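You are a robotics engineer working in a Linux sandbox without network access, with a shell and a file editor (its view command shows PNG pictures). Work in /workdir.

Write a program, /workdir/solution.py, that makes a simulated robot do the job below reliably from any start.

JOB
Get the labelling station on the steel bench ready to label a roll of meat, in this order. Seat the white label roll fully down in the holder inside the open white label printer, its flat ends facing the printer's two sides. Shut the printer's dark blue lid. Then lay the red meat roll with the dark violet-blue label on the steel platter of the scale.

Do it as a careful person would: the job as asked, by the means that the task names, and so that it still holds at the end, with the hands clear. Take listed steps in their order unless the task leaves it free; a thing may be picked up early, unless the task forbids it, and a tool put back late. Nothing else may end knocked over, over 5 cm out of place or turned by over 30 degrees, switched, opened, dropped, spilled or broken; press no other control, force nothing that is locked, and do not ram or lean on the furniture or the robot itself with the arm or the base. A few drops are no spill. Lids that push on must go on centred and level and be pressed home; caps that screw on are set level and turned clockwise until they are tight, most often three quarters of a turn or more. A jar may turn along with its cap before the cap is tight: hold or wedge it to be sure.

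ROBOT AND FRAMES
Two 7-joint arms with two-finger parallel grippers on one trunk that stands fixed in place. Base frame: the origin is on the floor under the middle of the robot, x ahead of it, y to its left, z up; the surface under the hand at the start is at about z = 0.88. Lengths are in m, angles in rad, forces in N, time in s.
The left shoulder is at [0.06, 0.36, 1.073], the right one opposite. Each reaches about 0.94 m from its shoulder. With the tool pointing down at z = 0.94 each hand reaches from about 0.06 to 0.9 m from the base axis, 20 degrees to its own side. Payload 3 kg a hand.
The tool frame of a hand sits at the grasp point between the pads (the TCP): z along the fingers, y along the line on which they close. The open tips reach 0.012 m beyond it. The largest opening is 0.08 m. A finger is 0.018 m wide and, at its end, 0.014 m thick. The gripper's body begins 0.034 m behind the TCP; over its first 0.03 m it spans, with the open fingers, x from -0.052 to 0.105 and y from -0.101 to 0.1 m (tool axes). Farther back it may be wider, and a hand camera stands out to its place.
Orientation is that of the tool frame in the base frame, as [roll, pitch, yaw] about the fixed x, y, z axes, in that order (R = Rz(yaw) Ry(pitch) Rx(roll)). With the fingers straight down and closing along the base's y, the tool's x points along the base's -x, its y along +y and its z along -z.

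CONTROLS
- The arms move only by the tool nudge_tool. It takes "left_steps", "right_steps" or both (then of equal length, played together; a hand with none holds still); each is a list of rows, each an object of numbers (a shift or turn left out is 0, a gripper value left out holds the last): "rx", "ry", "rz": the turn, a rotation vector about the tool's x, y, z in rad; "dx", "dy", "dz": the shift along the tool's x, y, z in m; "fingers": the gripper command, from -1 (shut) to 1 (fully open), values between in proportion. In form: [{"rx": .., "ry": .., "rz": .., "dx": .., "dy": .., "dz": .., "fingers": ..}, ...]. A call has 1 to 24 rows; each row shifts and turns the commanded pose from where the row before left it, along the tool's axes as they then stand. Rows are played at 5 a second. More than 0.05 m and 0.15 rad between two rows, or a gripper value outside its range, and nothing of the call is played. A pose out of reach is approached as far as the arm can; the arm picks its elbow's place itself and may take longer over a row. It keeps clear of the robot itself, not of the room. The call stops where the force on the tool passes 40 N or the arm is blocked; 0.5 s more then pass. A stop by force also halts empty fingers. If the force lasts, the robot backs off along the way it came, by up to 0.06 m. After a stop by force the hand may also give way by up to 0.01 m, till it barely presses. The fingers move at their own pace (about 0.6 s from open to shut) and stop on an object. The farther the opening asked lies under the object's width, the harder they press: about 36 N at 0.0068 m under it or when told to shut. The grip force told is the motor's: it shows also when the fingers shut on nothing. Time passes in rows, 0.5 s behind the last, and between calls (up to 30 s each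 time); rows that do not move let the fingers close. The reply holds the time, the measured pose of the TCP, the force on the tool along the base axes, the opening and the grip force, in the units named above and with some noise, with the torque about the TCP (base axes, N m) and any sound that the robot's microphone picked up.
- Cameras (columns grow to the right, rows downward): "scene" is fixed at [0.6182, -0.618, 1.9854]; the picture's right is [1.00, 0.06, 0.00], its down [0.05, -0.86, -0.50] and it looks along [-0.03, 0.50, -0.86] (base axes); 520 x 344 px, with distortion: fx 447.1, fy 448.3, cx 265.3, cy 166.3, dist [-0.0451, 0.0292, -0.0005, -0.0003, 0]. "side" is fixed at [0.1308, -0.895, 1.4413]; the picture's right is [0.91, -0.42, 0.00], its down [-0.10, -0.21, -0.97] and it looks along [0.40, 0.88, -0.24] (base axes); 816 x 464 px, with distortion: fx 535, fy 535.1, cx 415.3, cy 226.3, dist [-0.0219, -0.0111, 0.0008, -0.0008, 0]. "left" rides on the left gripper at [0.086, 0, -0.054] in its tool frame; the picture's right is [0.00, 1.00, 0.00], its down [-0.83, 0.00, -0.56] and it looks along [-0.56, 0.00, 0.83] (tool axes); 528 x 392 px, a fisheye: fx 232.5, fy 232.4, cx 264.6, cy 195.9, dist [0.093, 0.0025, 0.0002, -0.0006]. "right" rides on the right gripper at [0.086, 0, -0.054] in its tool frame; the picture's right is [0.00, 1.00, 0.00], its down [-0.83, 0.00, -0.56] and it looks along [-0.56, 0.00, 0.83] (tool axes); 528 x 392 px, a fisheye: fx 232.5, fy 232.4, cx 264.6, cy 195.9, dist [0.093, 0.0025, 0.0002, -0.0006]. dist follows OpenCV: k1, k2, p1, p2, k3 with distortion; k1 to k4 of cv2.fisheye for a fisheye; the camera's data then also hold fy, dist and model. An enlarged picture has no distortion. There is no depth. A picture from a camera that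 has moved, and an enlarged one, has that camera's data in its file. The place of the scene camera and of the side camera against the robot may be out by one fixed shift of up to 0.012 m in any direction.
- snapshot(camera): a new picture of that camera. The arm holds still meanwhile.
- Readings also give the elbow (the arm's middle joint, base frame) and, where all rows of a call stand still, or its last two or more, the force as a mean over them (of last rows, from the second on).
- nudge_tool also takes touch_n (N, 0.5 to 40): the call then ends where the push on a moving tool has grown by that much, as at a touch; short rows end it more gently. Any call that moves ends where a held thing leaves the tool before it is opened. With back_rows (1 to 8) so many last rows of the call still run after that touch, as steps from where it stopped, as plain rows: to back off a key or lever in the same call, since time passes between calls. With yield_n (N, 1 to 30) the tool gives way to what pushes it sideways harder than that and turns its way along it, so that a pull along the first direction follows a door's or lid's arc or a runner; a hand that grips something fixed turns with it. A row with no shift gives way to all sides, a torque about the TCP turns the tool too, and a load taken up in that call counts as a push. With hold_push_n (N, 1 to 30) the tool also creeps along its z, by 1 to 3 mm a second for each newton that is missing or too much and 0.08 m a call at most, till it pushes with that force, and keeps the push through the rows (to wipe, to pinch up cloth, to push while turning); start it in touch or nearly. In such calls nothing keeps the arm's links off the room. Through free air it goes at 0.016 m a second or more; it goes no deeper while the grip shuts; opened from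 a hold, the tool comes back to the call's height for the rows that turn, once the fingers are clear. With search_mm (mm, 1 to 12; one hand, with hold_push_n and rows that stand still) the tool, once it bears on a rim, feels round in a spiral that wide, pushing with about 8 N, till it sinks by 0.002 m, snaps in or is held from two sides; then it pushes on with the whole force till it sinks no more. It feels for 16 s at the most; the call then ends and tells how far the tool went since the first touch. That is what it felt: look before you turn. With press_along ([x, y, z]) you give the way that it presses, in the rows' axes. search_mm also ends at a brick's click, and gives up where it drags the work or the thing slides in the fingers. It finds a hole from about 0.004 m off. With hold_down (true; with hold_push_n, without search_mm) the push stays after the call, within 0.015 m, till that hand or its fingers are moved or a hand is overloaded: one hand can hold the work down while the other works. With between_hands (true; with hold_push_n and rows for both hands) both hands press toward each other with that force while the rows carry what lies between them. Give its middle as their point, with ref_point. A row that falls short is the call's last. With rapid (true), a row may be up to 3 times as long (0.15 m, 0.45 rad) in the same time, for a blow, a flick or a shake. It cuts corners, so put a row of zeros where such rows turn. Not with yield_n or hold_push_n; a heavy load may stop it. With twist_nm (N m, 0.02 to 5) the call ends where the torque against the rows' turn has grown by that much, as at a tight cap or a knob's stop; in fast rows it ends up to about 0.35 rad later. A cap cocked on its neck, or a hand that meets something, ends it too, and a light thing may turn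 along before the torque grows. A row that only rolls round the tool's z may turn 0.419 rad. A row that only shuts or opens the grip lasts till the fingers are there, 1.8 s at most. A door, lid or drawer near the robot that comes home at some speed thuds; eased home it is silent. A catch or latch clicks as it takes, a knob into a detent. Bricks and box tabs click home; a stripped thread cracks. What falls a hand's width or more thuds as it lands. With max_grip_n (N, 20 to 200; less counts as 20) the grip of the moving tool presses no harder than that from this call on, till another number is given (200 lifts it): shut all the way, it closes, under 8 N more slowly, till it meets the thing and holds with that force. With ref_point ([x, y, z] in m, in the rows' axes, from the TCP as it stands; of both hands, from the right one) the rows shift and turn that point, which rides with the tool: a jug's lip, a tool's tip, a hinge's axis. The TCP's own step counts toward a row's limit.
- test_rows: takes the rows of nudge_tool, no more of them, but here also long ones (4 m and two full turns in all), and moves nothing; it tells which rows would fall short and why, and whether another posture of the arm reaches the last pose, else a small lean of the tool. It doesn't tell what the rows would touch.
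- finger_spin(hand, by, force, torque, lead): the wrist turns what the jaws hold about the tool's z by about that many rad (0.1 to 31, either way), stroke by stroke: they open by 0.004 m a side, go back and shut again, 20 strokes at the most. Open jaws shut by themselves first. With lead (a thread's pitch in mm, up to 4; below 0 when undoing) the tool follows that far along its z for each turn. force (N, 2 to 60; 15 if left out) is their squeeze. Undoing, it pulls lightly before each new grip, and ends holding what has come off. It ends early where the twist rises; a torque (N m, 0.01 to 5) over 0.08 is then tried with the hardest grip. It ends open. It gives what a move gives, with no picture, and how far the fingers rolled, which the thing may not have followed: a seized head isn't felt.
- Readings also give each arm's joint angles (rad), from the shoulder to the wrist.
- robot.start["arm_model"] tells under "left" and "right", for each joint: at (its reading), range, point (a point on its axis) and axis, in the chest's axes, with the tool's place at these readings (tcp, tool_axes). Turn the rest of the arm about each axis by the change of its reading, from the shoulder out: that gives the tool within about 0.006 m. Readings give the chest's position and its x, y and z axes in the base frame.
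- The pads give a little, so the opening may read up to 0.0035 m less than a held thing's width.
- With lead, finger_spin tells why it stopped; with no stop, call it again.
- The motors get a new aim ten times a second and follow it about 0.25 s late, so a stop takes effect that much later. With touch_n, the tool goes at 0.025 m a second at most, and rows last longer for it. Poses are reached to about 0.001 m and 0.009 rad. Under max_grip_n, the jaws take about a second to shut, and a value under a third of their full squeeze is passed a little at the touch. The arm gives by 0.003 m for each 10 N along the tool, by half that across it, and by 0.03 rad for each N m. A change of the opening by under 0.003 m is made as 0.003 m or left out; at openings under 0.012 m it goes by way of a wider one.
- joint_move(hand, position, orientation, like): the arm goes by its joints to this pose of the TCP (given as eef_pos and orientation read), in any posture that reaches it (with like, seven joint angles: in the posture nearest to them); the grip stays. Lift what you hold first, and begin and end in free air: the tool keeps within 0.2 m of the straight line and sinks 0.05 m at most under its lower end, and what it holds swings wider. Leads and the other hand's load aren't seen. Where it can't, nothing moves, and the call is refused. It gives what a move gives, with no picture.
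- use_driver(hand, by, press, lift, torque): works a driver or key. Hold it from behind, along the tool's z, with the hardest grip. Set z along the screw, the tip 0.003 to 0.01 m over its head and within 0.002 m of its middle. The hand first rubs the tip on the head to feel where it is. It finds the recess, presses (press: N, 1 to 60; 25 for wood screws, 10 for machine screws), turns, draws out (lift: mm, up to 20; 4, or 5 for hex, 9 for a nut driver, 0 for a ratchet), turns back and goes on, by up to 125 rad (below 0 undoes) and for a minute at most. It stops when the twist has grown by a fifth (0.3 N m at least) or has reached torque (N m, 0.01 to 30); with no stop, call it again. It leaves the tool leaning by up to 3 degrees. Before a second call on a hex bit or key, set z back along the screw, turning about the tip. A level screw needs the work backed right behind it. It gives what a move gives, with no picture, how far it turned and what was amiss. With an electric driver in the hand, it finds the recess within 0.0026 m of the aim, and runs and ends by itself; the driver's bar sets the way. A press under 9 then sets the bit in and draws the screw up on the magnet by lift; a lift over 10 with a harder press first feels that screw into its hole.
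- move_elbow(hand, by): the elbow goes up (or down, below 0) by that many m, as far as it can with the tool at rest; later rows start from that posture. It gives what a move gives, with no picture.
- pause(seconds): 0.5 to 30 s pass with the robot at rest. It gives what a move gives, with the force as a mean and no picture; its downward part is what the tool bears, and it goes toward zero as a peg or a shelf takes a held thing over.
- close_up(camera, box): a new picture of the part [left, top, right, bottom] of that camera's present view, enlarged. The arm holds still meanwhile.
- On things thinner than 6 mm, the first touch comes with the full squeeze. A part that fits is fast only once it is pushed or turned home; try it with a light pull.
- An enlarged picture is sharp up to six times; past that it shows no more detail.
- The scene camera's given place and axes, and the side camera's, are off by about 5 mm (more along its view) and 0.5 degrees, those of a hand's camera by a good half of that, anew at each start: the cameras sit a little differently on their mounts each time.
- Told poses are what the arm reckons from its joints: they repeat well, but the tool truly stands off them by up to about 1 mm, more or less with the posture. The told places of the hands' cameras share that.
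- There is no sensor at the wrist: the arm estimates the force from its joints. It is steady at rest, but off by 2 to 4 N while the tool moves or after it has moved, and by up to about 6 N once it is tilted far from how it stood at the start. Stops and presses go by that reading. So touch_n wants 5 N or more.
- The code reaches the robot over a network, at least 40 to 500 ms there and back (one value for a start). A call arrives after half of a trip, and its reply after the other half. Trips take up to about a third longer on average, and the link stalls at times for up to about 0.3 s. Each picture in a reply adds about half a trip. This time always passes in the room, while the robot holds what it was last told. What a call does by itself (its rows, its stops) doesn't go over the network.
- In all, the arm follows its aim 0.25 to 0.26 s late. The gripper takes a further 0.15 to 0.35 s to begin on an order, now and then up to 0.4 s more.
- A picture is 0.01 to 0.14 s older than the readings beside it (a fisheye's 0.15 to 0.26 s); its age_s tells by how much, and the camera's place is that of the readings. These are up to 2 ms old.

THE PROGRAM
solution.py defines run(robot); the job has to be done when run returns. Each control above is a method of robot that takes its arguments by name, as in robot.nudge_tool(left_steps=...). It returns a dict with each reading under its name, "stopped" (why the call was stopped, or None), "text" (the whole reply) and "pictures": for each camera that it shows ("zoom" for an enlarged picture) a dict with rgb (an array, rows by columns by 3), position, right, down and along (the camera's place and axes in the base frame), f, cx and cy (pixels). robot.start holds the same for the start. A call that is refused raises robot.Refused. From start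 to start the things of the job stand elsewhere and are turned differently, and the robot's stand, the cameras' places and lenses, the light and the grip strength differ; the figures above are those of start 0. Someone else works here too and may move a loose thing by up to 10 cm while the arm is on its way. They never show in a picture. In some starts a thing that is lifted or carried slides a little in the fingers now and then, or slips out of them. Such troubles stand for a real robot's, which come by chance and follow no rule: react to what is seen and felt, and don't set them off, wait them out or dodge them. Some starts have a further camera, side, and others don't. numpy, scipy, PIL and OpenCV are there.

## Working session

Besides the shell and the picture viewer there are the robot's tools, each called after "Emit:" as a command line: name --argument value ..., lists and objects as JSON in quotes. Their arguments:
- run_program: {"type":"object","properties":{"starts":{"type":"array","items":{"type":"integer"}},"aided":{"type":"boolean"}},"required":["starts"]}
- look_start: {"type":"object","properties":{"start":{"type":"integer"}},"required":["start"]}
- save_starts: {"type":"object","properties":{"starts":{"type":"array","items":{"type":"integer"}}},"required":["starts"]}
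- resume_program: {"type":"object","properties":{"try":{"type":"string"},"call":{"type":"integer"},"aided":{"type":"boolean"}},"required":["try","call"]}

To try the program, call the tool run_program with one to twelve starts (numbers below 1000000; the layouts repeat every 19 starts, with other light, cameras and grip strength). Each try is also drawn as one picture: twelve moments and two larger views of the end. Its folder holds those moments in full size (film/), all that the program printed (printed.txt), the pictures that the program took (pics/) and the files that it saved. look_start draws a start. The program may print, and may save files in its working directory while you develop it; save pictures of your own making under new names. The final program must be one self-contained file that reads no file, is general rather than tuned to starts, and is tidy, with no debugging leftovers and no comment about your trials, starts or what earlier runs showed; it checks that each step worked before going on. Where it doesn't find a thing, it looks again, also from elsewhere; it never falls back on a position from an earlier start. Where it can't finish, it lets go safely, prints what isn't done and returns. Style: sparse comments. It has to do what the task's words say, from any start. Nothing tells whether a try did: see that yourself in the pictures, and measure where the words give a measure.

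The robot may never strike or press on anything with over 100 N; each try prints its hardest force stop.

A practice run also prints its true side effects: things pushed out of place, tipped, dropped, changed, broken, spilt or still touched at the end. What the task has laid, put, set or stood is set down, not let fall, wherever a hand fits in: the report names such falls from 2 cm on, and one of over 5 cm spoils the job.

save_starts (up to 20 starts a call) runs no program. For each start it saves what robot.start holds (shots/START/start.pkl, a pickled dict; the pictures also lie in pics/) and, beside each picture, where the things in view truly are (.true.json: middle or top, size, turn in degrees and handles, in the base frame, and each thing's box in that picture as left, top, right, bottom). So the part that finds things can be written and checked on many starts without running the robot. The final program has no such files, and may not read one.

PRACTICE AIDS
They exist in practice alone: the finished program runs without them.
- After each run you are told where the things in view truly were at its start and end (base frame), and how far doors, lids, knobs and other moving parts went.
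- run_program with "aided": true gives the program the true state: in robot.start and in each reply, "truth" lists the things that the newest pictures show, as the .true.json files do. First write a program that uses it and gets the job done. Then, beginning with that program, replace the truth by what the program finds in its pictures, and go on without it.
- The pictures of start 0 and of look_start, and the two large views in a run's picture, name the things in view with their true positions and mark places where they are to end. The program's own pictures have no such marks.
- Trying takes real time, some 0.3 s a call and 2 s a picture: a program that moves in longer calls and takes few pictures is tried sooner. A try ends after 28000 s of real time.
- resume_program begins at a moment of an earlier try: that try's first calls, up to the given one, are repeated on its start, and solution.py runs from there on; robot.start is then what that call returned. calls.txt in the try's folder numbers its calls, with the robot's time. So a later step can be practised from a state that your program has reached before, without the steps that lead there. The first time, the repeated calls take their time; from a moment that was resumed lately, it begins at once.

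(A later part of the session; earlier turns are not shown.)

```bash
cd /workdir && ls . src dev runs && cat src/a_geometry.py src/b_view.py
```

```text
.:
dev
pics
runs
shots
solution.py
src
start0

dev:
aided.py
base.py
build.sh
cam.py
common.py
m.png
m_left.png
m_right.png
m_scene0.png
m_scene1.png
mont.py
sol.py
t1.py
t2.py
t3.py

runs:
002_start0
003_start0
004_start0
005_start0
006_start1
006_start2
006_start3
007_start10
007_start11
007_start4
007_start5
007_start6
007_start7
007_start8
007_start9

src:
a_geometry.py
b_view.py
c_find.py
"""Seat the label roll in the printer, shut its lid, then lay the meat roll on the scale."""
import itertools
from functools import cached_property

import cv2
import numpy as np
from scipy.optimize import least_squares
from scipy.spatial.transform import Rotation as Rot

UP = np.array([0.0, 0.0, 1.0])
BENCH = 0.88
SIDE = {"left": 1, "right": -1}
SHOULDER = {hand: np.array([0.06, 0.36 * s, 1.073]) for hand, s in SIDE.items()}

# A thing's pose is (x, y, heading). The printer's origin is the middle of its well and the
# scale's the middle of its platter, both heading to their backs; a roll heads along its axis.
RIM, CHEEK_TOP, SEAT = 1.0, 0.962, 0.955
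WELL = (0.048, 0.058)
HINGE, LID_OPEN = np.array([0.103, 0.0, 1.007]), np.radians(105)
LID_LENGTH, LID_HALF_WIDTH, LID_HALF_THICK, TAB_END = 0.25, 0.064, 0.006, 0.273
PLATTER, PLATTER_HALF = 0.98, np.array([0.14, 0.165])
ROLL_RADIUS, ROLL_HALF = 0.0425, 0.031
MEAT_RADIUS, MEAT_HALF = 0.031, 0.083


def grid(*axes):
    return np.array(list(itertools.product(*[np.atleast_1d(a) for a in axes])), float)


def ramp(x, zero, one):
    return np.clip((x - zero) / (one - zero), 0, 1)


def unit(v):
    return v / (np.linalg.norm(v, axis=-1, keepdims=True) + 1e-9)


def wrap(angle, middle=0.0, period=2 * np.pi):
    return (angle - middle + period / 2) % period - period / 2 + middle


def heading(angle):
    return np.stack([np.cos(angle), np.sin(angle), np.zeros_like(angle)], -1)


def place(pose, points):
    """Points of a thing in the base frame, for one pose or for an array of poses."""
    pose, points = np.asarray(pose, float), np.asarray(points, float)
    x, y, a = (pose[:, i, None] if pose.ndim > 1 else pose[i] for i in range(3))
    u, v, z = np.moveaxis(points, -1, 0)
    return np.stack([x + u * np.cos(a) - v * np.sin(a), y + u * np.sin(a) + v * np.cos(a), z + 0 * x], -1)


def local(pose, points):
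    return place((0, 0, -pose[2]), points - np.array([pose[0], pose[1], 0]))


def on_lid(angle, points):
    """Lid points (from the hinge, across, out of its top face) in the printer's frame."""
    c, s = np.cos(angle), np.sin(angle)
    return HINGE + np.asarray(points) @ np.array([[-c, 0, s], [0, 1, 0], [s, 0, c]])


def on_keypad(u, v):
    points = grid(u, v, 0)
    points[:, 2] = 0.931 + 0.364 * (points[:, 0] + 0.25)
    return points


class View:
    """One picture with its camera model and the cue maps drawn from it."""

    def __init__(self, picture, tool=None, width=0.08):
        self.rgb = picture["rgb"]
        self.told = np.array(picture["position"]), np.array([picture[k] for k in ("right", "down", "along")])
        self.position, self.axes = self.told
        self.focal = np.array([picture["f"], picture.get("fy", picture["f"])])
        self.middle = np.array([picture["cx"], picture["cy"]])
        self.fisheye = picture.get("model") == "fisheye"
        self.dist = np.array(picture.get("dist", np.zeros(5)))
        self.valid = self._free_of_gripper(tool, width) if tool else np.ones(self.rgb.shape[:2], bool)
        self.edge_maps = {}

    def remount(self, error):
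        position, axes = self.told
        self.position = position + error[:3] @ axes
        self.axes = Rot.from_rotvec(error[3:]).as_matrix() @ axes
        return self

    def _distort(self, angle):
        k = self.dist
        if self.fisheye:
            return angle * np.polyval([*k[3::-1], 1], angle ** 2)
        r = np.tan(np.minimum(angle, 1.0))
        return r * np.polyval([k[1], k[0], 1], r ** 2)

    @cached_property
    def _lens(self):
        angles = np.linspace(0, 1.6 if self.fisheye else 1.0, 400)
        return angles, self._distort(angles)

    def project(self, points):
        q = (points - self.position) @ self.axes.T
        r = np.hypot(q[..., 0], q[..., 1]) + 1e-9
        return q[..., :2] * (self._distort(np.arctan2(r, q[..., 2])) / r)[..., None] * self.focal + self.middle

    def cast(self, pixels, height):
        xy = (pixels - self.middle) / self.focal
        angle = np.interp(np.linalg.norm(xy, axis=1), *self._lens[::-1])[:, None]
        rays = np.hstack([unit(xy) * np.sin(angle), np.cos(angle)]) @ self.axes
        rays = rays[rays[:, 2] < -0.1]
        return self.position + rays * (height - self.position[2]) / rays[:, 2:]

    def _free_of_gripper(self, tool, width):
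        position, axes = tool
        hidden = np.zeros(self.rgb.shape[:2], np.uint8)
        parts = [grid(0.016, np.linspace(y, y + 0.02, 3), [-0.034, -0.06]) for y in np.arange(-0.12, 0.11, 0.02)]
        for s in (-1, 1):
            parts.append(grid([-0.009, 0.009], s * (width / 2 + np.array([0, 0.014])), [0.012, -0.008]))
            parts.append(np.vstack([parts[-1][1::2], grid([-0.011, 0.011], s * (width / 2 + np.array([0.01, 0.026])), [-0.02, -0.036])]))
        for part in parts:
            cv2.fillConvexPoly(hidden, cv2.convexHull(np.int32(self.project(position + part @ axes.T))), 1)
        _, regions = cv2.connectedComponents(np.uint8(cv2.blur(self.rgb.max(2), (3, 3)) < 14))
        corners = regions[[0, 0, -1, -1], [0, -1, 0, -1]]
        hidden[np.isin(regions, corners[corners > 0])] = 1
        return cv2.dilate(hidden, np.ones((11, 11), np.uint8)) == 0

    def read(self, image, pixels):
        flat = np.float32(pixels).reshape(-1, 2)
        rows = np.resize(flat, (len(flat) // 1024 + 1, 1024, 2))
        values = cv2.remap(image, rows, None, cv2.INTER_LINEAR).reshape(-1, *image.shape[2:])
        return values[:len(flat)].reshape(pixels.shape[:-1] + image.shape[2:])

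    def cue(self, name, points):
        return self.read(self.cues[name], self.project(points))

    @cached_property
    def cues(self):
        image = cv2.GaussianBlur(np.float32(self.rgb), (0, 0), 0.7)
        pixels = image[self.valid]
        grey = pixels[(pixels.max(1) < 250) & (pixels.min(1) > 0.5 * np.median(pixels))]
        image /= np.median(grey / grey.mean(1, keepdims=True), 0)
        r, g, b = cv2.split(image)
        rg, gb = (r - g) / (r + g + b + 40), (g - b) / (r + g + b + 40)
        light = image.mean(2) / np.float32(np.percentile(pixels.mean(1), 65))
        plain = ramp(np.hypot(rg, gb), 0.07, 0.035)
        cues = {
            "seen": np.ones_like(light),
            "red": ramp(rg, 0.05, 0.13) * ramp(gb, 0.09, 0.05),
            "violet": ramp(gb, -0.035, -0.09) * ramp(rg, -0.04, -0.015) * ramp(rg, 0.1, 0.06),
            "green": ramp(rg, -0.02, -0.06) * ramp(gb, 0.01, 0.04),
            "orange": ramp(rg, 0.01, 0.04) * ramp(gb, 0.04, 0.08),
            "blue": ramp(rg, -0.015, -0.04) * ramp(gb, -0.04, -0.075),
            "cyan": ramp(rg, -0.06, -0.14) * ramp(gb, 0.03, 0.0),
            "slate": ramp(light, 0.6, 0.45) * ramp(rg + gb, -0.015, -0.045) * ramp(rg + gb, -0.22, -0.15),
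            "dim": ramp(light, 0.95, 0.65),
            "pale": ramp(light, 0.5, 0.75) * plain,
            "warm": np.clip(rg + gb, -0.03, 0.08),
            "light": light,
        }
        return {name: np.float32(cue * self.valid) for name, cue in cues.items()}

    @cached_property
    def thin_edges(self):
        """Edge pixels as their strength and twice their normal's angle (cosine, sine)."""
        image = cv2.GaussianBlur(np.float32(self.rgb), (0, 0), 1.1)
        gx, gy = (cv2.Sobel(image, -1, *d, scale=1 / 8) for d in ((1, 0), (0, 1)))
        c, s = (gx ** 2 - gy ** 2).mean(2), (2 * gx * gy).mean(2)
        size, angle = np.sqrt(np.hypot(c, s)), np.arctan2(s, c)
        rows, columns = np.indices(size.shape)
        here, step = np.dstack([columns, rows]), np.dstack([np.cos(angle / 2), np.sin(angle / 2)])
        ridge = (size >= self.read(size, here + step)) & (size > self.read(size, here - step))
        noise = max(0.3, np.percentile(size[self.valid & (self.rgb.min(2) < 250)], 30))
        strength = ramp(size, 1.5 * noise, 4.5 * noise) * ridge * self.valid
        return np.float32(np.dstack([strength, strength * np.cos(angle), strength * np.sin(angle)]))

    def blur(self, point, tolerance):
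        return max(1.2, round(2 * tolerance * self.focal[0] / np.linalg.norm(point - self.position)) / 2)

    def edges(self, blur):
        if blur not in self.edge_maps:
            self.edge_maps[blur] = cv2.GaussianBlur(self.thin_edges, (0, 0), blur) * np.float32(2.5 * blur)
        return self.edge_maps[blur]

    def edge_match(self, points, tangents, blur):
        pixels = self.project(points)
        x, y = np.moveaxis(unit(self.project(points + 1e-3 * tangents) - pixels), -1, 0)
        field = self.read(self.edges(blur), pixels)
        return np.clip(field[..., 1] * (y * y - x * x) - field[..., 2] * 2 * x * y, -0.5, 1)
```

```bash
cd /workdir && cat src/c_find.py && cat dev/common.py dev/build.sh
```

```text
def climb(score, pose, steps, halvings):
    """Pattern search for the nearest peak of a score that takes an array of poses."""
    moves = grid(*[(0, -1, 1)] * len(pose)) * steps
    for _ in range(halvings):
        for _ in range(8):
            scores = score(pose + moves)
            pose = pose + moves[np.argmax(scores)]
            if np.argmax(scores) == 0:
                break
        moves = moves / 2
    return pose, scores.max()


def peaks(poses, scores, count, apart=0.02):
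    found = []
    for pose in poses[np.argsort(-scores)[:600]]:
        if all(np.hypot(*(pose - p)[:2]) > apart or abs(wrap(pose[2] - p[2], 0, np.pi)) > 0.5 for p in found):
            found.append(pose)
            if len(found) == count:
                break
    return found


def in_work_area(points):
    return (points[:, 0] > 0.15) & (points[:, 0] < 1.05) & (np.abs(points[:, 1] - 0.1) < 0.7)


class Pattern:
    """A thing known by its colours: parts of (cue, weight, points), and one spot to start from."""

    def __init__(self, seed_cue, seed_point, parts, enough, period=2 * np.pi):
        self.seed_cue, self.seed_point, self.parts = seed_cue, np.array(seed_point), parts
        self.enough, self.period = enough, period

    def points(self, view, poses, points):
        return place(poses, points)

    def score(self, view, poses):
        total = sum(w * view.cue(cue, self.points(view, poses, p)).mean(1) for cue, w, p in self.parts)
        return total / sum(w for _, w, _ in self.parts if w > 0)

    def find(self, views):
        def score(poses):
            return sum(np.maximum(self.score(view, poses), 0) ** 2 for view in views)

        seeds = np.vstack([v.cast(np.argwhere(v.cues[self.seed_cue] > 0.5)[:, ::-1], self.seed_point[2]) for v in views])
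        cells, counts = np.unique(np.round(seeds[in_work_area(seeds), :2] / 0.012), axis=0, return_counts=True)
        if not len(cells):
            return None
        turns = grid(0, 0, np.arange(0, self.period, np.radians(10)))
        turns[:, :2] = -place(turns, self.seed_point[None])[:, 0, :2]
        poses = (np.pad(cells[np.argsort(-counts)[:250]] * 0.012, ((0, 0), (0, 1)))[:, None] + turns).reshape(-1, 3)
        pose, _ = max((climb(score, p, (0.008, 0.008, 0.08), 4) for p in peaks(poses, score(poses), 5)), key=lambda r: r[1])
        self.last = [float(self.score(view, pose[None])[0]) for view in views]
        return pose if max(self.last) > self.enough else None


class Sausage(Pattern):
    """A round thing lying at some height: its points are (along its axis, across the line of sight)."""

    def points(self, view, poses, points):
        middle, axis = np.column_stack([poses[:, :2], np.full(len(poses), self.seed_point[2])]), heading(poses[:, 2])
        sight = view.position - middle
        across = unit(np.cross(axis, sight))
        bulge = np.sqrt(np.maximum(MEAT_RADIUS ** 2 - points[:, 1] ** 2, 0)) * points[:, 2]
        return (middle[:, None] + points[:, :1] * axis[:, None] + points[:, 1:2] * across[:, None]
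                + bulge[:, None] * np.cross(across, axis)[:, None])


def meat_pattern(surface):
    beside = grid(np.linspace(-0.055, 0.055, 9), [-0.038, -0.034, 0.034, 0.038], 0)
    beyond = grid([-0.095, 0.095], [-0.012, 0, 0.012], 0)
    return Sausage("violet", (0, 0, surface + MEAT_RADIUS), [
        ("violet", 1, grid(np.linspace(-0.028, 0.021, 8), np.linspace(-0.028, 0.028, 9), 1)),
        ("red", 1, grid([-0.058, -0.052, 0.035, 0.042, 0.05, 0.058], np.linspace(-0.026, 0.026, 7), 0.95)),
        ("red", -1, np.vstack([beside, beyond])),
        ("red", -1, grid([-0.045, -0.039, -0.01, 0.021, 0.027], [-0.015, 0, 0.015], 1)),
        ("violet", -1, beside),
    ], enough=0.3)


PRINTER = Pattern("green", (-0.118, -0.085, 0.996), [
    ("green", 1, grid([-0.124, -0.112], [-0.095, -0.085, -0.075], 0.996)),
    ("slate", 2, on_lid(LID_OPEN, grid(np.linspace(0.012, 0.24, 7), [-0.055, -0.02, 0.02, 0.055], 0))),
    ("slate", -1, on_lid(LID_OPEN, grid(np.linspace(0.05, 0.24, 7), [-0.076, 0.076], 0))),
    ("pale", 1, grid([-0.135, -0.095, -0.056, 0.056, 0.085], [-0.052, 0, 0.052], RIM)),
    ("dim", 1, grid([-0.04, 0, 0.04], [-0.05, -0.03, 0.03, 0.05], RIM)),
    ("dim", -1, grid([-0.056, 0.056], [-0.05, -0.03, 0.03, 0.05], RIM)),
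], enough=0.55)

SCALE = Pattern("cyan", (-0.195, -0.06, 0.951), [
    ("cyan", 2, on_keypad([-0.202, -0.188], np.r_[np.linspace(-0.145, 0.02, 8), np.linspace(0.07, 0.135, 4)])),
    ("green", 0.5, on_keypad([-0.256, -0.243], [-0.153, -0.14, -0.127])),
    ("orange", 0.5, on_keypad([-0.256, -0.243], [-0.098, -0.085, -0.072])),
    ("blue", 0.5, on_keypad([-0.256, -0.243], [-0.043, -0.03, -0.017])),
    ("dim", 1, on_keypad([-0.225, -0.168], np.linspace(-0.16, 0.155, 6))),
    ("pale", 1, grid([-0.13, -0.07], np.linspace(-0.15, 0.15, 5), PLATTER)),
], enough=0.5)


def roll_score(view, middle, axis, blur):
    """How well label rolls with these middles and axes show in a view: outline, blank paper, brown core."""
    sight = view.position - middle
    offset = np.sum(sight * axis, 1, keepdims=True)
    toward = sight - offset * axis
    limb = np.arccos(np.minimum(ROLL_RADIUS / (np.linalg.norm(toward, axis=1, keepdims=True) + 1e-9), 1))
    toward = unit(toward)
    near = np.sign(offset) * ROLL_HALF
    end_seen = ramp((np.abs(offset[:, 0]) - ROLL_HALF) / np.linalg.norm(sight, axis=1), 0.05, 0.3)
    across = np.cross(axis, toward)

    def radial(angle):
        return np.cos(angle)[..., None] * toward[:, None] + np.sin(angle)[..., None] * across[:, None]

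    def spot(angle, along, radius=ROLL_RADIUS):
        return middle[:, None] + radius * radial(angle) + (along + 0 * angle)[..., None] * axis[:, None]

    def arc(angle, along):
        return view.edge_match(spot(angle, along), radial(angle + np.pi / 2), blur).mean(1)

    front = limb * np.linspace(-0.85, 0.85, 7)
    side, along = grid([-1, 1], np.linspace(-0.8, 0.8, 5) * ROLL_HALF).T
    outline = view.edge_match(spot(limb * side, along), axis[:, None], blur).mean(1) + 0.7 * (arc(front, near) + arc(front, -near))
    outline += 0.7 * end_seen * arc(np.pi + (np.pi - limb) * np.linspace(-0.85, 0.85, 7), near)
    side, along = grid([-0.45, 0, 0.45], [-0.01, 0.01]).T
    paper = view.project(spot(limb * side, along))
    blank = view.read(view.cues["pale"], paper) * ramp(view.read(view.edges(blur), paper)[..., 0], 0.9, 0.2)
    round_ = np.linspace(0, 2 * np.pi, 8, endpoint=False) + 0 * limb
    core = view.cue("warm", spot(round_, near, 0.018)).mean(1) - view.cue("warm", spot(round_, near, 0.032)).mean(1)
    return (outline / 2.4 + 0.3 * end_seen * ramp(core, 0, 0.03)) * blank.mean(1) ** 2


def find_roll(views, poses, height=BENCH + ROLL_RADIUS):
    """The best pose of the lying label roll near any of these poses, and its score in each view."""
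    def scores(poses, blur):
        middle = np.column_stack([poses[:, :2], np.full(len(poses), height)])
        return np.array([roll_score(view, middle, heading(poses[:, 2]), view.blur(middle.mean(0), blur)) for view in views])

    found = []
    for pose in peaks(poses, scores(poses, 0.004).sum(0), 8):
        pose, _ = climb(lambda p: scores(p, 0.003).sum(0), pose, (0.004, 0.004, 0.1), 2)
        found.append(climb(lambda p: scores(p, 0.0015).sum(0), pose, (0.002, 0.002, 0.04), 3))
    found.sort(key=lambda r: -r[1])
    find_roll.last = found
    pose = found[0][0]
    return pose, scores(pose[None], 0.0015)[:, 0]
import pickle, json, glob, os, numpy as np, cv2
def load(s):
    d=pickle.load(open(f'/workdir/shots/{s}/start.pkl','rb'))
    T={}
    for f in glob.glob(f'/workdir/shots/{s}/pics/*.true.json'):
        for t in json.load(open(f))['things']: T[t['name']]=t
    return d,T
def logs(pat):
    for f in sorted(glob.glob(f'/workdir/runs/{pat}/log.pkl')):
        yield f.split('/')[-2], pickle.load(open(f,'rb'))
def mkview(S,r,k):
    p=r['pictures'][k]
    if k in('left','right'):
        return S.View(p,(np.array(r[k+'_eef_pos']),S.Rot.from_euler('xyz',r[k+'_orientation']).as_matrix()),r[k+'_width'])
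    return S.View(p)
def tposes(T):
    o={}
    if 'printer lid' in T:
        piv=T['printer lid']['pivot']; a=np.radians(-20); o['printer']=np.array([piv[0]-0.103*np.cos(a),piv[1]-0.103*np.sin(a),a])
    if 'scale platter' in T: t=T['scale platter']; o['scale']=np.array([*t['top'][:2],np.radians(t['yaw']+90)])
    for n,k in (('meat','one-pound ground sirloin roll'),('roll','label roll')):
        if k in T: t=T[k]; o[n]=np.array([*t['centre'][:2],np.radians(t['yaw'])])
    return o
def err(p,t,per=2*np.pi):
    if p is None: return 'NONE'
    return '%5.1f %5.1f %5.1f'%((p[0]-t[0])*1e3,(p[1]-t[1])*1e3,np.degrees((p[2]-t[2]+per/2)%per-per/2))
cat /workdir/src/*.py > /workdir/dev/sol.py
```

```bash
cd /workdir && cat dev/aided.py; cat dev/mont.py
```

```text
import pickle
import numpy as np, cv2
from scipy.spatial.transform import Rotation as Rot
BENCH=0.88; UP=np.array([0,0,1.0])
SHOULDER={'left':np.array([0.06,0.36,1.073]),'right':np.array([0.06,-0.36,1.073])}
SIDE={'left':1,'right':-1}
def rz(a): return Rot.from_euler('z',a).as_matrix()
def down(yaw,ax=0.0,ay=0.0):
    return rz(yaw)@np.diag([-1.,1,-1])@Rot.from_rotvec([ax,ay,0]).as_matrix()
def wrap(a,c=0.0,per=2*np.pi): return (a-c+per/2)%per-per/2+c
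def split(hand,p,R):
    z=R[:,2]; ax=np.cross(-UP,z); n=np.linalg.norm(ax)
    lean=ax/n*np.arctan2(n,-z[2]) if n>1e-9 else np.zeros(3)
    x=-(Rot.from_rotvec(-lean).as_matrix()@R)[:,0]
    d=p-SHOULDER[hand]
    return wrap(np.arctan2(x[1],x[0]),np.arctan2(d[1],d[0])-SIDE[hand]*np.pi/4),lean
def span(hand,p,R):
    w=p-0.207*R[:,2]-SHOULDER[hand]; h=w@R[:,2]
    return np.hypot(h,np.linalg.norm(w-h*R[:,2])-0.088)
def steps(hand,poses,speed,turn):
    out=[]
    for (p0,R0),(p1,R1) in zip(poses,poses[1:]):
        (a0,l0),(a1,l1)=split(hand,p0,R0),split(hand,p1,R1)
        n=max(1,int(np.ceil(max(np.linalg.norm(p1-p0)/speed,(abs(a1-a0)+np.linalg.norm(l1-l0))/turn))))
        q,Q=p0,R0
        for t in np.arange(1,n+1)/n:
            p=p0+t*(p1-p0); R=Rot.from_rotvec(l0+t*(l1-l0)).as_matrix()@down(a0+t*(a1-a0))
            out.append(dict(zip(('dx','dy','dz','rx','ry','rz'),map(float,[*(Q.T@(p-q)),*Rot.from_matrix(Q.T@R).as_rotvec()]))))
            q,Q=p,R
    return out
class Job:
    def __init__(s,robot):
        s.robot=robot; s.r=robot.start; s.log=[('start',robot.start)]; s.T={}; s.note(robot.start)
    def note(s,r):
        for t in r['truth']:
            o=s.T.get(t['name'])
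            if o and t['name'] in('label roll','one-pound ground sirloin roll') and not s.holding and np.linalg.norm(np.subtract(o['centre'],t['centre']))>0.004: print('MOVED',t['name'],o['centre'],o['yaw'],t['centre'],t['yaw'],t['tilt'],'hands',s.r['right_eef_pos'],s.r['left_eef_pos'])
            s.T[t['name']]=t
    holding=False
    def pose(s,h): return np.array(s.r[h+'_eef_pos']),Rot.from_euler('xyz',s.r[h+'_orientation']).as_matrix()
    def play(s,h,rows,**kw):
        for i in range(0,len(rows),24):
            s.r=s.robot.nudge_tool(**{h+'_steps':rows[i:i+24]},**kw)
            if s.r.get('heard'): print('heard',s.r['heard'])
            for k in s.r:
                if 'reach' in k: print(k,s.r[k])
            if s.r['stopped']:
                if 'touch_n' not in kw or 'changed by' not in s.r['stopped']: print('STOP',s.r['stopped'])
                return False
        return True
    def go(s,h,*poses,speed=0.045,turn=0.14,fingers=None,**kw):
        rows=steps(h,[s.pose(h),*poses],speed,turn)
        if fingers is not None: rows[0]['fingers']=fingers
        return s.play(h,rows,**kw)
    def ok(s,h,*poses):
        r=s.robot.test_rows(**{h+'_steps':steps(h,[s.pose(h),*poses],0.4,1.0)})
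        return 'every row is in reach' in r
    def snap(s,cam,tag):
        r=s.robot.snapshot(camera=cam); s.note(r); s.log.append((tag,{**s.r,**r})); return r
    def zoom(s,cam,box,tag):
        r=s.robot.close_up(camera=cam,box=box); s.note(r); s.log.append((tag,{**s.r,**r})); return r
    def park(s,h): s.go(h,(np.array([0.36,SIDE[h]*0.58,1.3]),down(0)))
    def rel(s,h,n):
        p,R=s.pose(h); t=s.T[n]; print('  in hand',n[:5],np.round(R.T@(np.array(t['centre'])-p),3),t['yaw'],t['tilt'],s.r[h+'_width'],s.r[h+'_gripper_force'])
    def run(s):
        ROLL,MEAT='label roll','one-pound ground sirloin roll'
        s.go('left',(np.array([0.34,0.28,1.28]),down(0))); s.go('right',(np.array([0.34,-0.15,1.28]),down(0)))
        s.snap('left','survey'); s.snap('right','survey')
        s.park('left')
        t=s.T['printer lid']; yaw=np.radians(-20); F=rz(yaw); 
        bay=np.array(s.T['label bay']['top'])*[1,1,0]
        P=lambda u,v,z: bay+F@[u,v,z]
        for tag,q,dy in [('p_m50',(-0.03,0.02,1.15),-0.8),('p_90',(-0.04,-0.01,1.13),np.pi/2),('p_high',(0,0,1.17),0),('p_low',(0,0,1.075),0)]:
            s.go('right',(P(*q),down(yaw+dy))); s.snap('right',tag)
        s.go('right',(P(-0.03,0,1.15),down(yaw)))
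        for attempt in range(3):
            for k in range(3):
                t=s.T[ROLL]; c=np.array(t['centre']); 
                if abs(t['tilt'])>30 or c[2]>0.93 or c[2]<0.9: print('ODD ROLL',t); return
                a=wrap(np.radians(t['yaw'])+np.pi/2,0.3,np.pi); R=down(a)
                s.go('right',(c+0.17*UP,R),fingers=1); s.snap('right','r_high')
                if np.linalg.norm(s.T[ROLL]['centre']-c)>0.004: continue
                s.go('right',(c+0.085*UP,R),speed=0.03); s.snap('right','r_low')
                if np.linalg.norm(s.T[ROLL]['centre']-c)>0.004: continue
                s.go('right',(c+0.029*UP,R),speed=0.02,touch_n=8); s.snap('right','r_at')
                if np.linalg.norm(s.T[ROLL]['centre']-c)>0.004: s.go('right',(c+0.17*UP,R)); continue
                break
            s.play('right',[dict(fingers=-1),{}]); s.holding=True
            ok=s.go('right',(c*[1,1,0]+1.095*UP,R),speed=0.025); s.snap('right','r_held')
            ok=ok and s.go('right',(P(0,0,1.095),down(yaw)),speed=0.025); s.snap('right','r_over'); s.rel('right',ROLL)
            if s.r['right_width']<0.05:
                s.r=s.robot.pause(seconds=2); s.snap('scene','drop'); s.snap('right','drop'); print('DROPPED',s.T[ROLL]); s.holding=False; continue
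            p,R=s.pose('right'); off=R.T@(np.array(s.T[ROLL]['centre'])-p)
            R=down(yaw)
            s.go('right',(P(0,0,1.05)-R@off,R),speed=0.02)
            s.go('right',(P(0,0,0.948)-R@off,R),speed=0.01,touch_n=12); s.snap('right','r_in')
            s.play('right',[dict(fingers=0.068/0.04-1),{},{}])
            s.go('right',(s.pose('right')[0]*[1,1,0]+1.09*UP,R),speed=0.02,touch_n=15); s.snap('right','r_seated'); s.holding=False
            break
        def lid(a,gap=0.0):
            tilt=np.radians(np.interp(a,[70,105],[0,28])); r=np.interp(a,[45,85,105],[0.23,0.242,0.258]); a=np.radians(a)
            n=max(0.006,0.004+(0.273-r)*np.tan(a-np.pi/2+tilt))+gap if a+tilt>np.pi/2 else 0.006+gap
            R=down(yaw,0,-tilt)
            return P(0.103-r*np.cos(a)+n*np.sin(a),0,1.007+r*np.sin(a)+n*np.cos(a))-R@[0.009,0,0.012],R
        p,R=lid(105,0.014)
        s.go('right',(P(-0.02,0,1.20),down(yaw)),(P(0.04,0,1.305),R),(p*[1,1,0]+1.305*UP,R),fingers=-1)
        s.go('right',(p,R),speed=0.02,touch_n=8)
        s.go('right',*[lid(a) for a in range(105,0,-6)],speed=0.02)
        s.go('right',(P(-0.12,0,1.018),down(yaw)),speed=0.004,touch_n=25); print('lid z',s.r['right_eef_pos'][2])
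        s.go('right',(P(-0.1,0,1.15),down(yaw)),fingers=1); s.snap('right','shut')
        s.park('right')
        for attempt in range(3):
            for k in range(3):
                t=s.T[MEAT]; c=np.array(t['centre'])
                if c[2]<0.9: print('ODD MEAT',t); return
                h='left' if span('left',c,down(0))>0.23 else 'right'
                if h=='right' and k==0: s.park('left')
                a=wrap(np.radians(t['yaw']),-SIDE[h]*0.5,np.pi); R=down(a)
                s.go(h,(c+0.19*UP,R),fingers=1); s.snap(h,'m_high')
                if np.linalg.norm(s.T[MEAT]['centre']-c)>0.004: continue
                s.go(h,(c+0.075*UP,R),speed=0.03); s.snap(h,'m_low')
                if np.linalg.norm(s.T[MEAT]['centre']-c)>0.004: continue
                s.go(h,(c+0.004*UP,R),speed=0.02,touch_n=8); s.snap(h,'m_at')
                if np.linalg.norm(s.T[MEAT]['centre']-c)>0.004: s.go(h,(c+0.17*UP,R)); continue
                break
            s.play(h,[dict(fingers=-1),{},{},{},{}],max_grip_n=30); s.holding=True
            ok=s.go(h,(c*[1,1,0]+1.05*UP,R),speed=0.025); s.snap(h,'m_held')
            top=np.array(s.T['scale platter']['top']); R=down(-SIDE[h]*np.pi/2)
            for back in (0.02,0.04,0.06,0.08):
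                goal=top+[-back,0.04*SIDE[h],0.035]
                if span(h,goal+0.035*UP,R)<0.69: break
            
            ok=ok and s.go(h,(goal+0.035*UP,R),speed=0.025); s.snap(h,'m_over'); s.rel(h,MEAT)
            if s.r[h+'_width']<0.04:
                s.r=s.robot.pause(seconds=2); s.snap('scene','drop'); s.snap(h,'drop'); print('DROPPED',s.T[MEAT]); s.holding=False; continue
            s.go(h,(goal-0.012*UP,R),speed=0.005,touch_n=7); print('placed z',s.r[h+'_eef_pos'])
            s.play(h,[dict(fingers=1),{},{}])
            s.go(h,(goal+0.06*UP,R),speed=0.02); s.go(h,(top+[-0.2,0,0.2],down(0))); s.snap(h,'m_done')
            break
def run(robot):
    j=Job(robot)
    try: j.run()
    finally: pickle.dump(j.log,open('log.pkl','wb'))
import cv2,sys,glob,numpy as np
def mont(fs,out='/workdir/dev/m.png',cols=3,W=528,H=400):
    ims=[]
    for f in fs:
        im=cv2.imread(f) if isinstance(f,str) else f
        k=min(W/im.shape[1],H/im.shape[0])
        if abs(k-1)>0.03: im=cv2.resize(im,None,fx=k,fy=k,interpolation=cv2.INTER_AREA if k<1 else cv2.INTER_CUBIC)
        c=np.zeros((H,W,3),np.uint8); im=im[:H,:W]; c[:im.shape[0],:im.shape[1]]=im
        if isinstance(f,str): cv2.putText(c,f.split('/')[-1][:-4],(3,16),0,0.5,(0,0,255),1)
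        ims.append(c)
    while len(ims)%cols: ims.append(ims[0]*0)
    cv2.imwrite(out,np.vstack([np.hstack(ims[i:i+cols]) for i in range(0,len(ims),cols)]))
if __name__=='__main__':
    fs=[f for f in sorted(glob.glob(sys.argv[1]+'/pics/*.png')) if '000_' not in f]
    if len(sys.argv)>2: fs=fs[int(sys.argv[2]):int(sys.argv[3])]
    mont(fs)
```

```bash
cd /workdir && cat dev/t3.py; python3 dev/mont.py runs/007_start4 0 12; ls runs/007_start4 runs/007_start4/pics; nproc
```

```text
from t2 import *
for name,log in logs('00[67]*'):
    tp=tposes({t['name']:t for t in log[0][1]['truth']})
    V=[mkview(S,r,k) for tag,r in log if tag in('survey','start') for k in r['pictures'] if k in('left','right')]
    rep(name+' all',V,tp,free(tp))
    P=free(tp); P=P[np.hypot(*(P-tp['roll'])[:,:2].T)<0.13]
    for tg in ('r_high','r_low','r_at'):
        V=[mkview(S,r,k) for tag,r in log if tag==tg for k in r['pictures']]
        if V: rep('    '+tg,V,tp,P)
runs/007_start4:
calls.txt
film
film.png
log.pkl
pics
printed.txt
solution.py

runs/007_start4/pics:
000_left.json
000_left.png
000_right.json
000_right.png
000_scene.json
000_scene.png
000_side.json
000_side.png
003_left.json
003_left.png
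004_right.json
004_right.png
008_right.json
008_right.png
011_right.json
011_right.png
013_right.json
013_right.png
015_right.json
015_right.png
019_right.json
019_right.png
021_right.json
021_right.png
024_right.json
024_right.png
027_right.json
027_right.png
030_right.json
030_right.png
034_right.json
034_right.png
038_right.json
038_right.png
048_right.json
048_right.png
052_left.json
052_left.png
054_left.json
054_left.png
057_left.json
057_left.png
060_left.json
060_left.png
063_left.json
063_left.png
069_left.json
069_left.png
2
```

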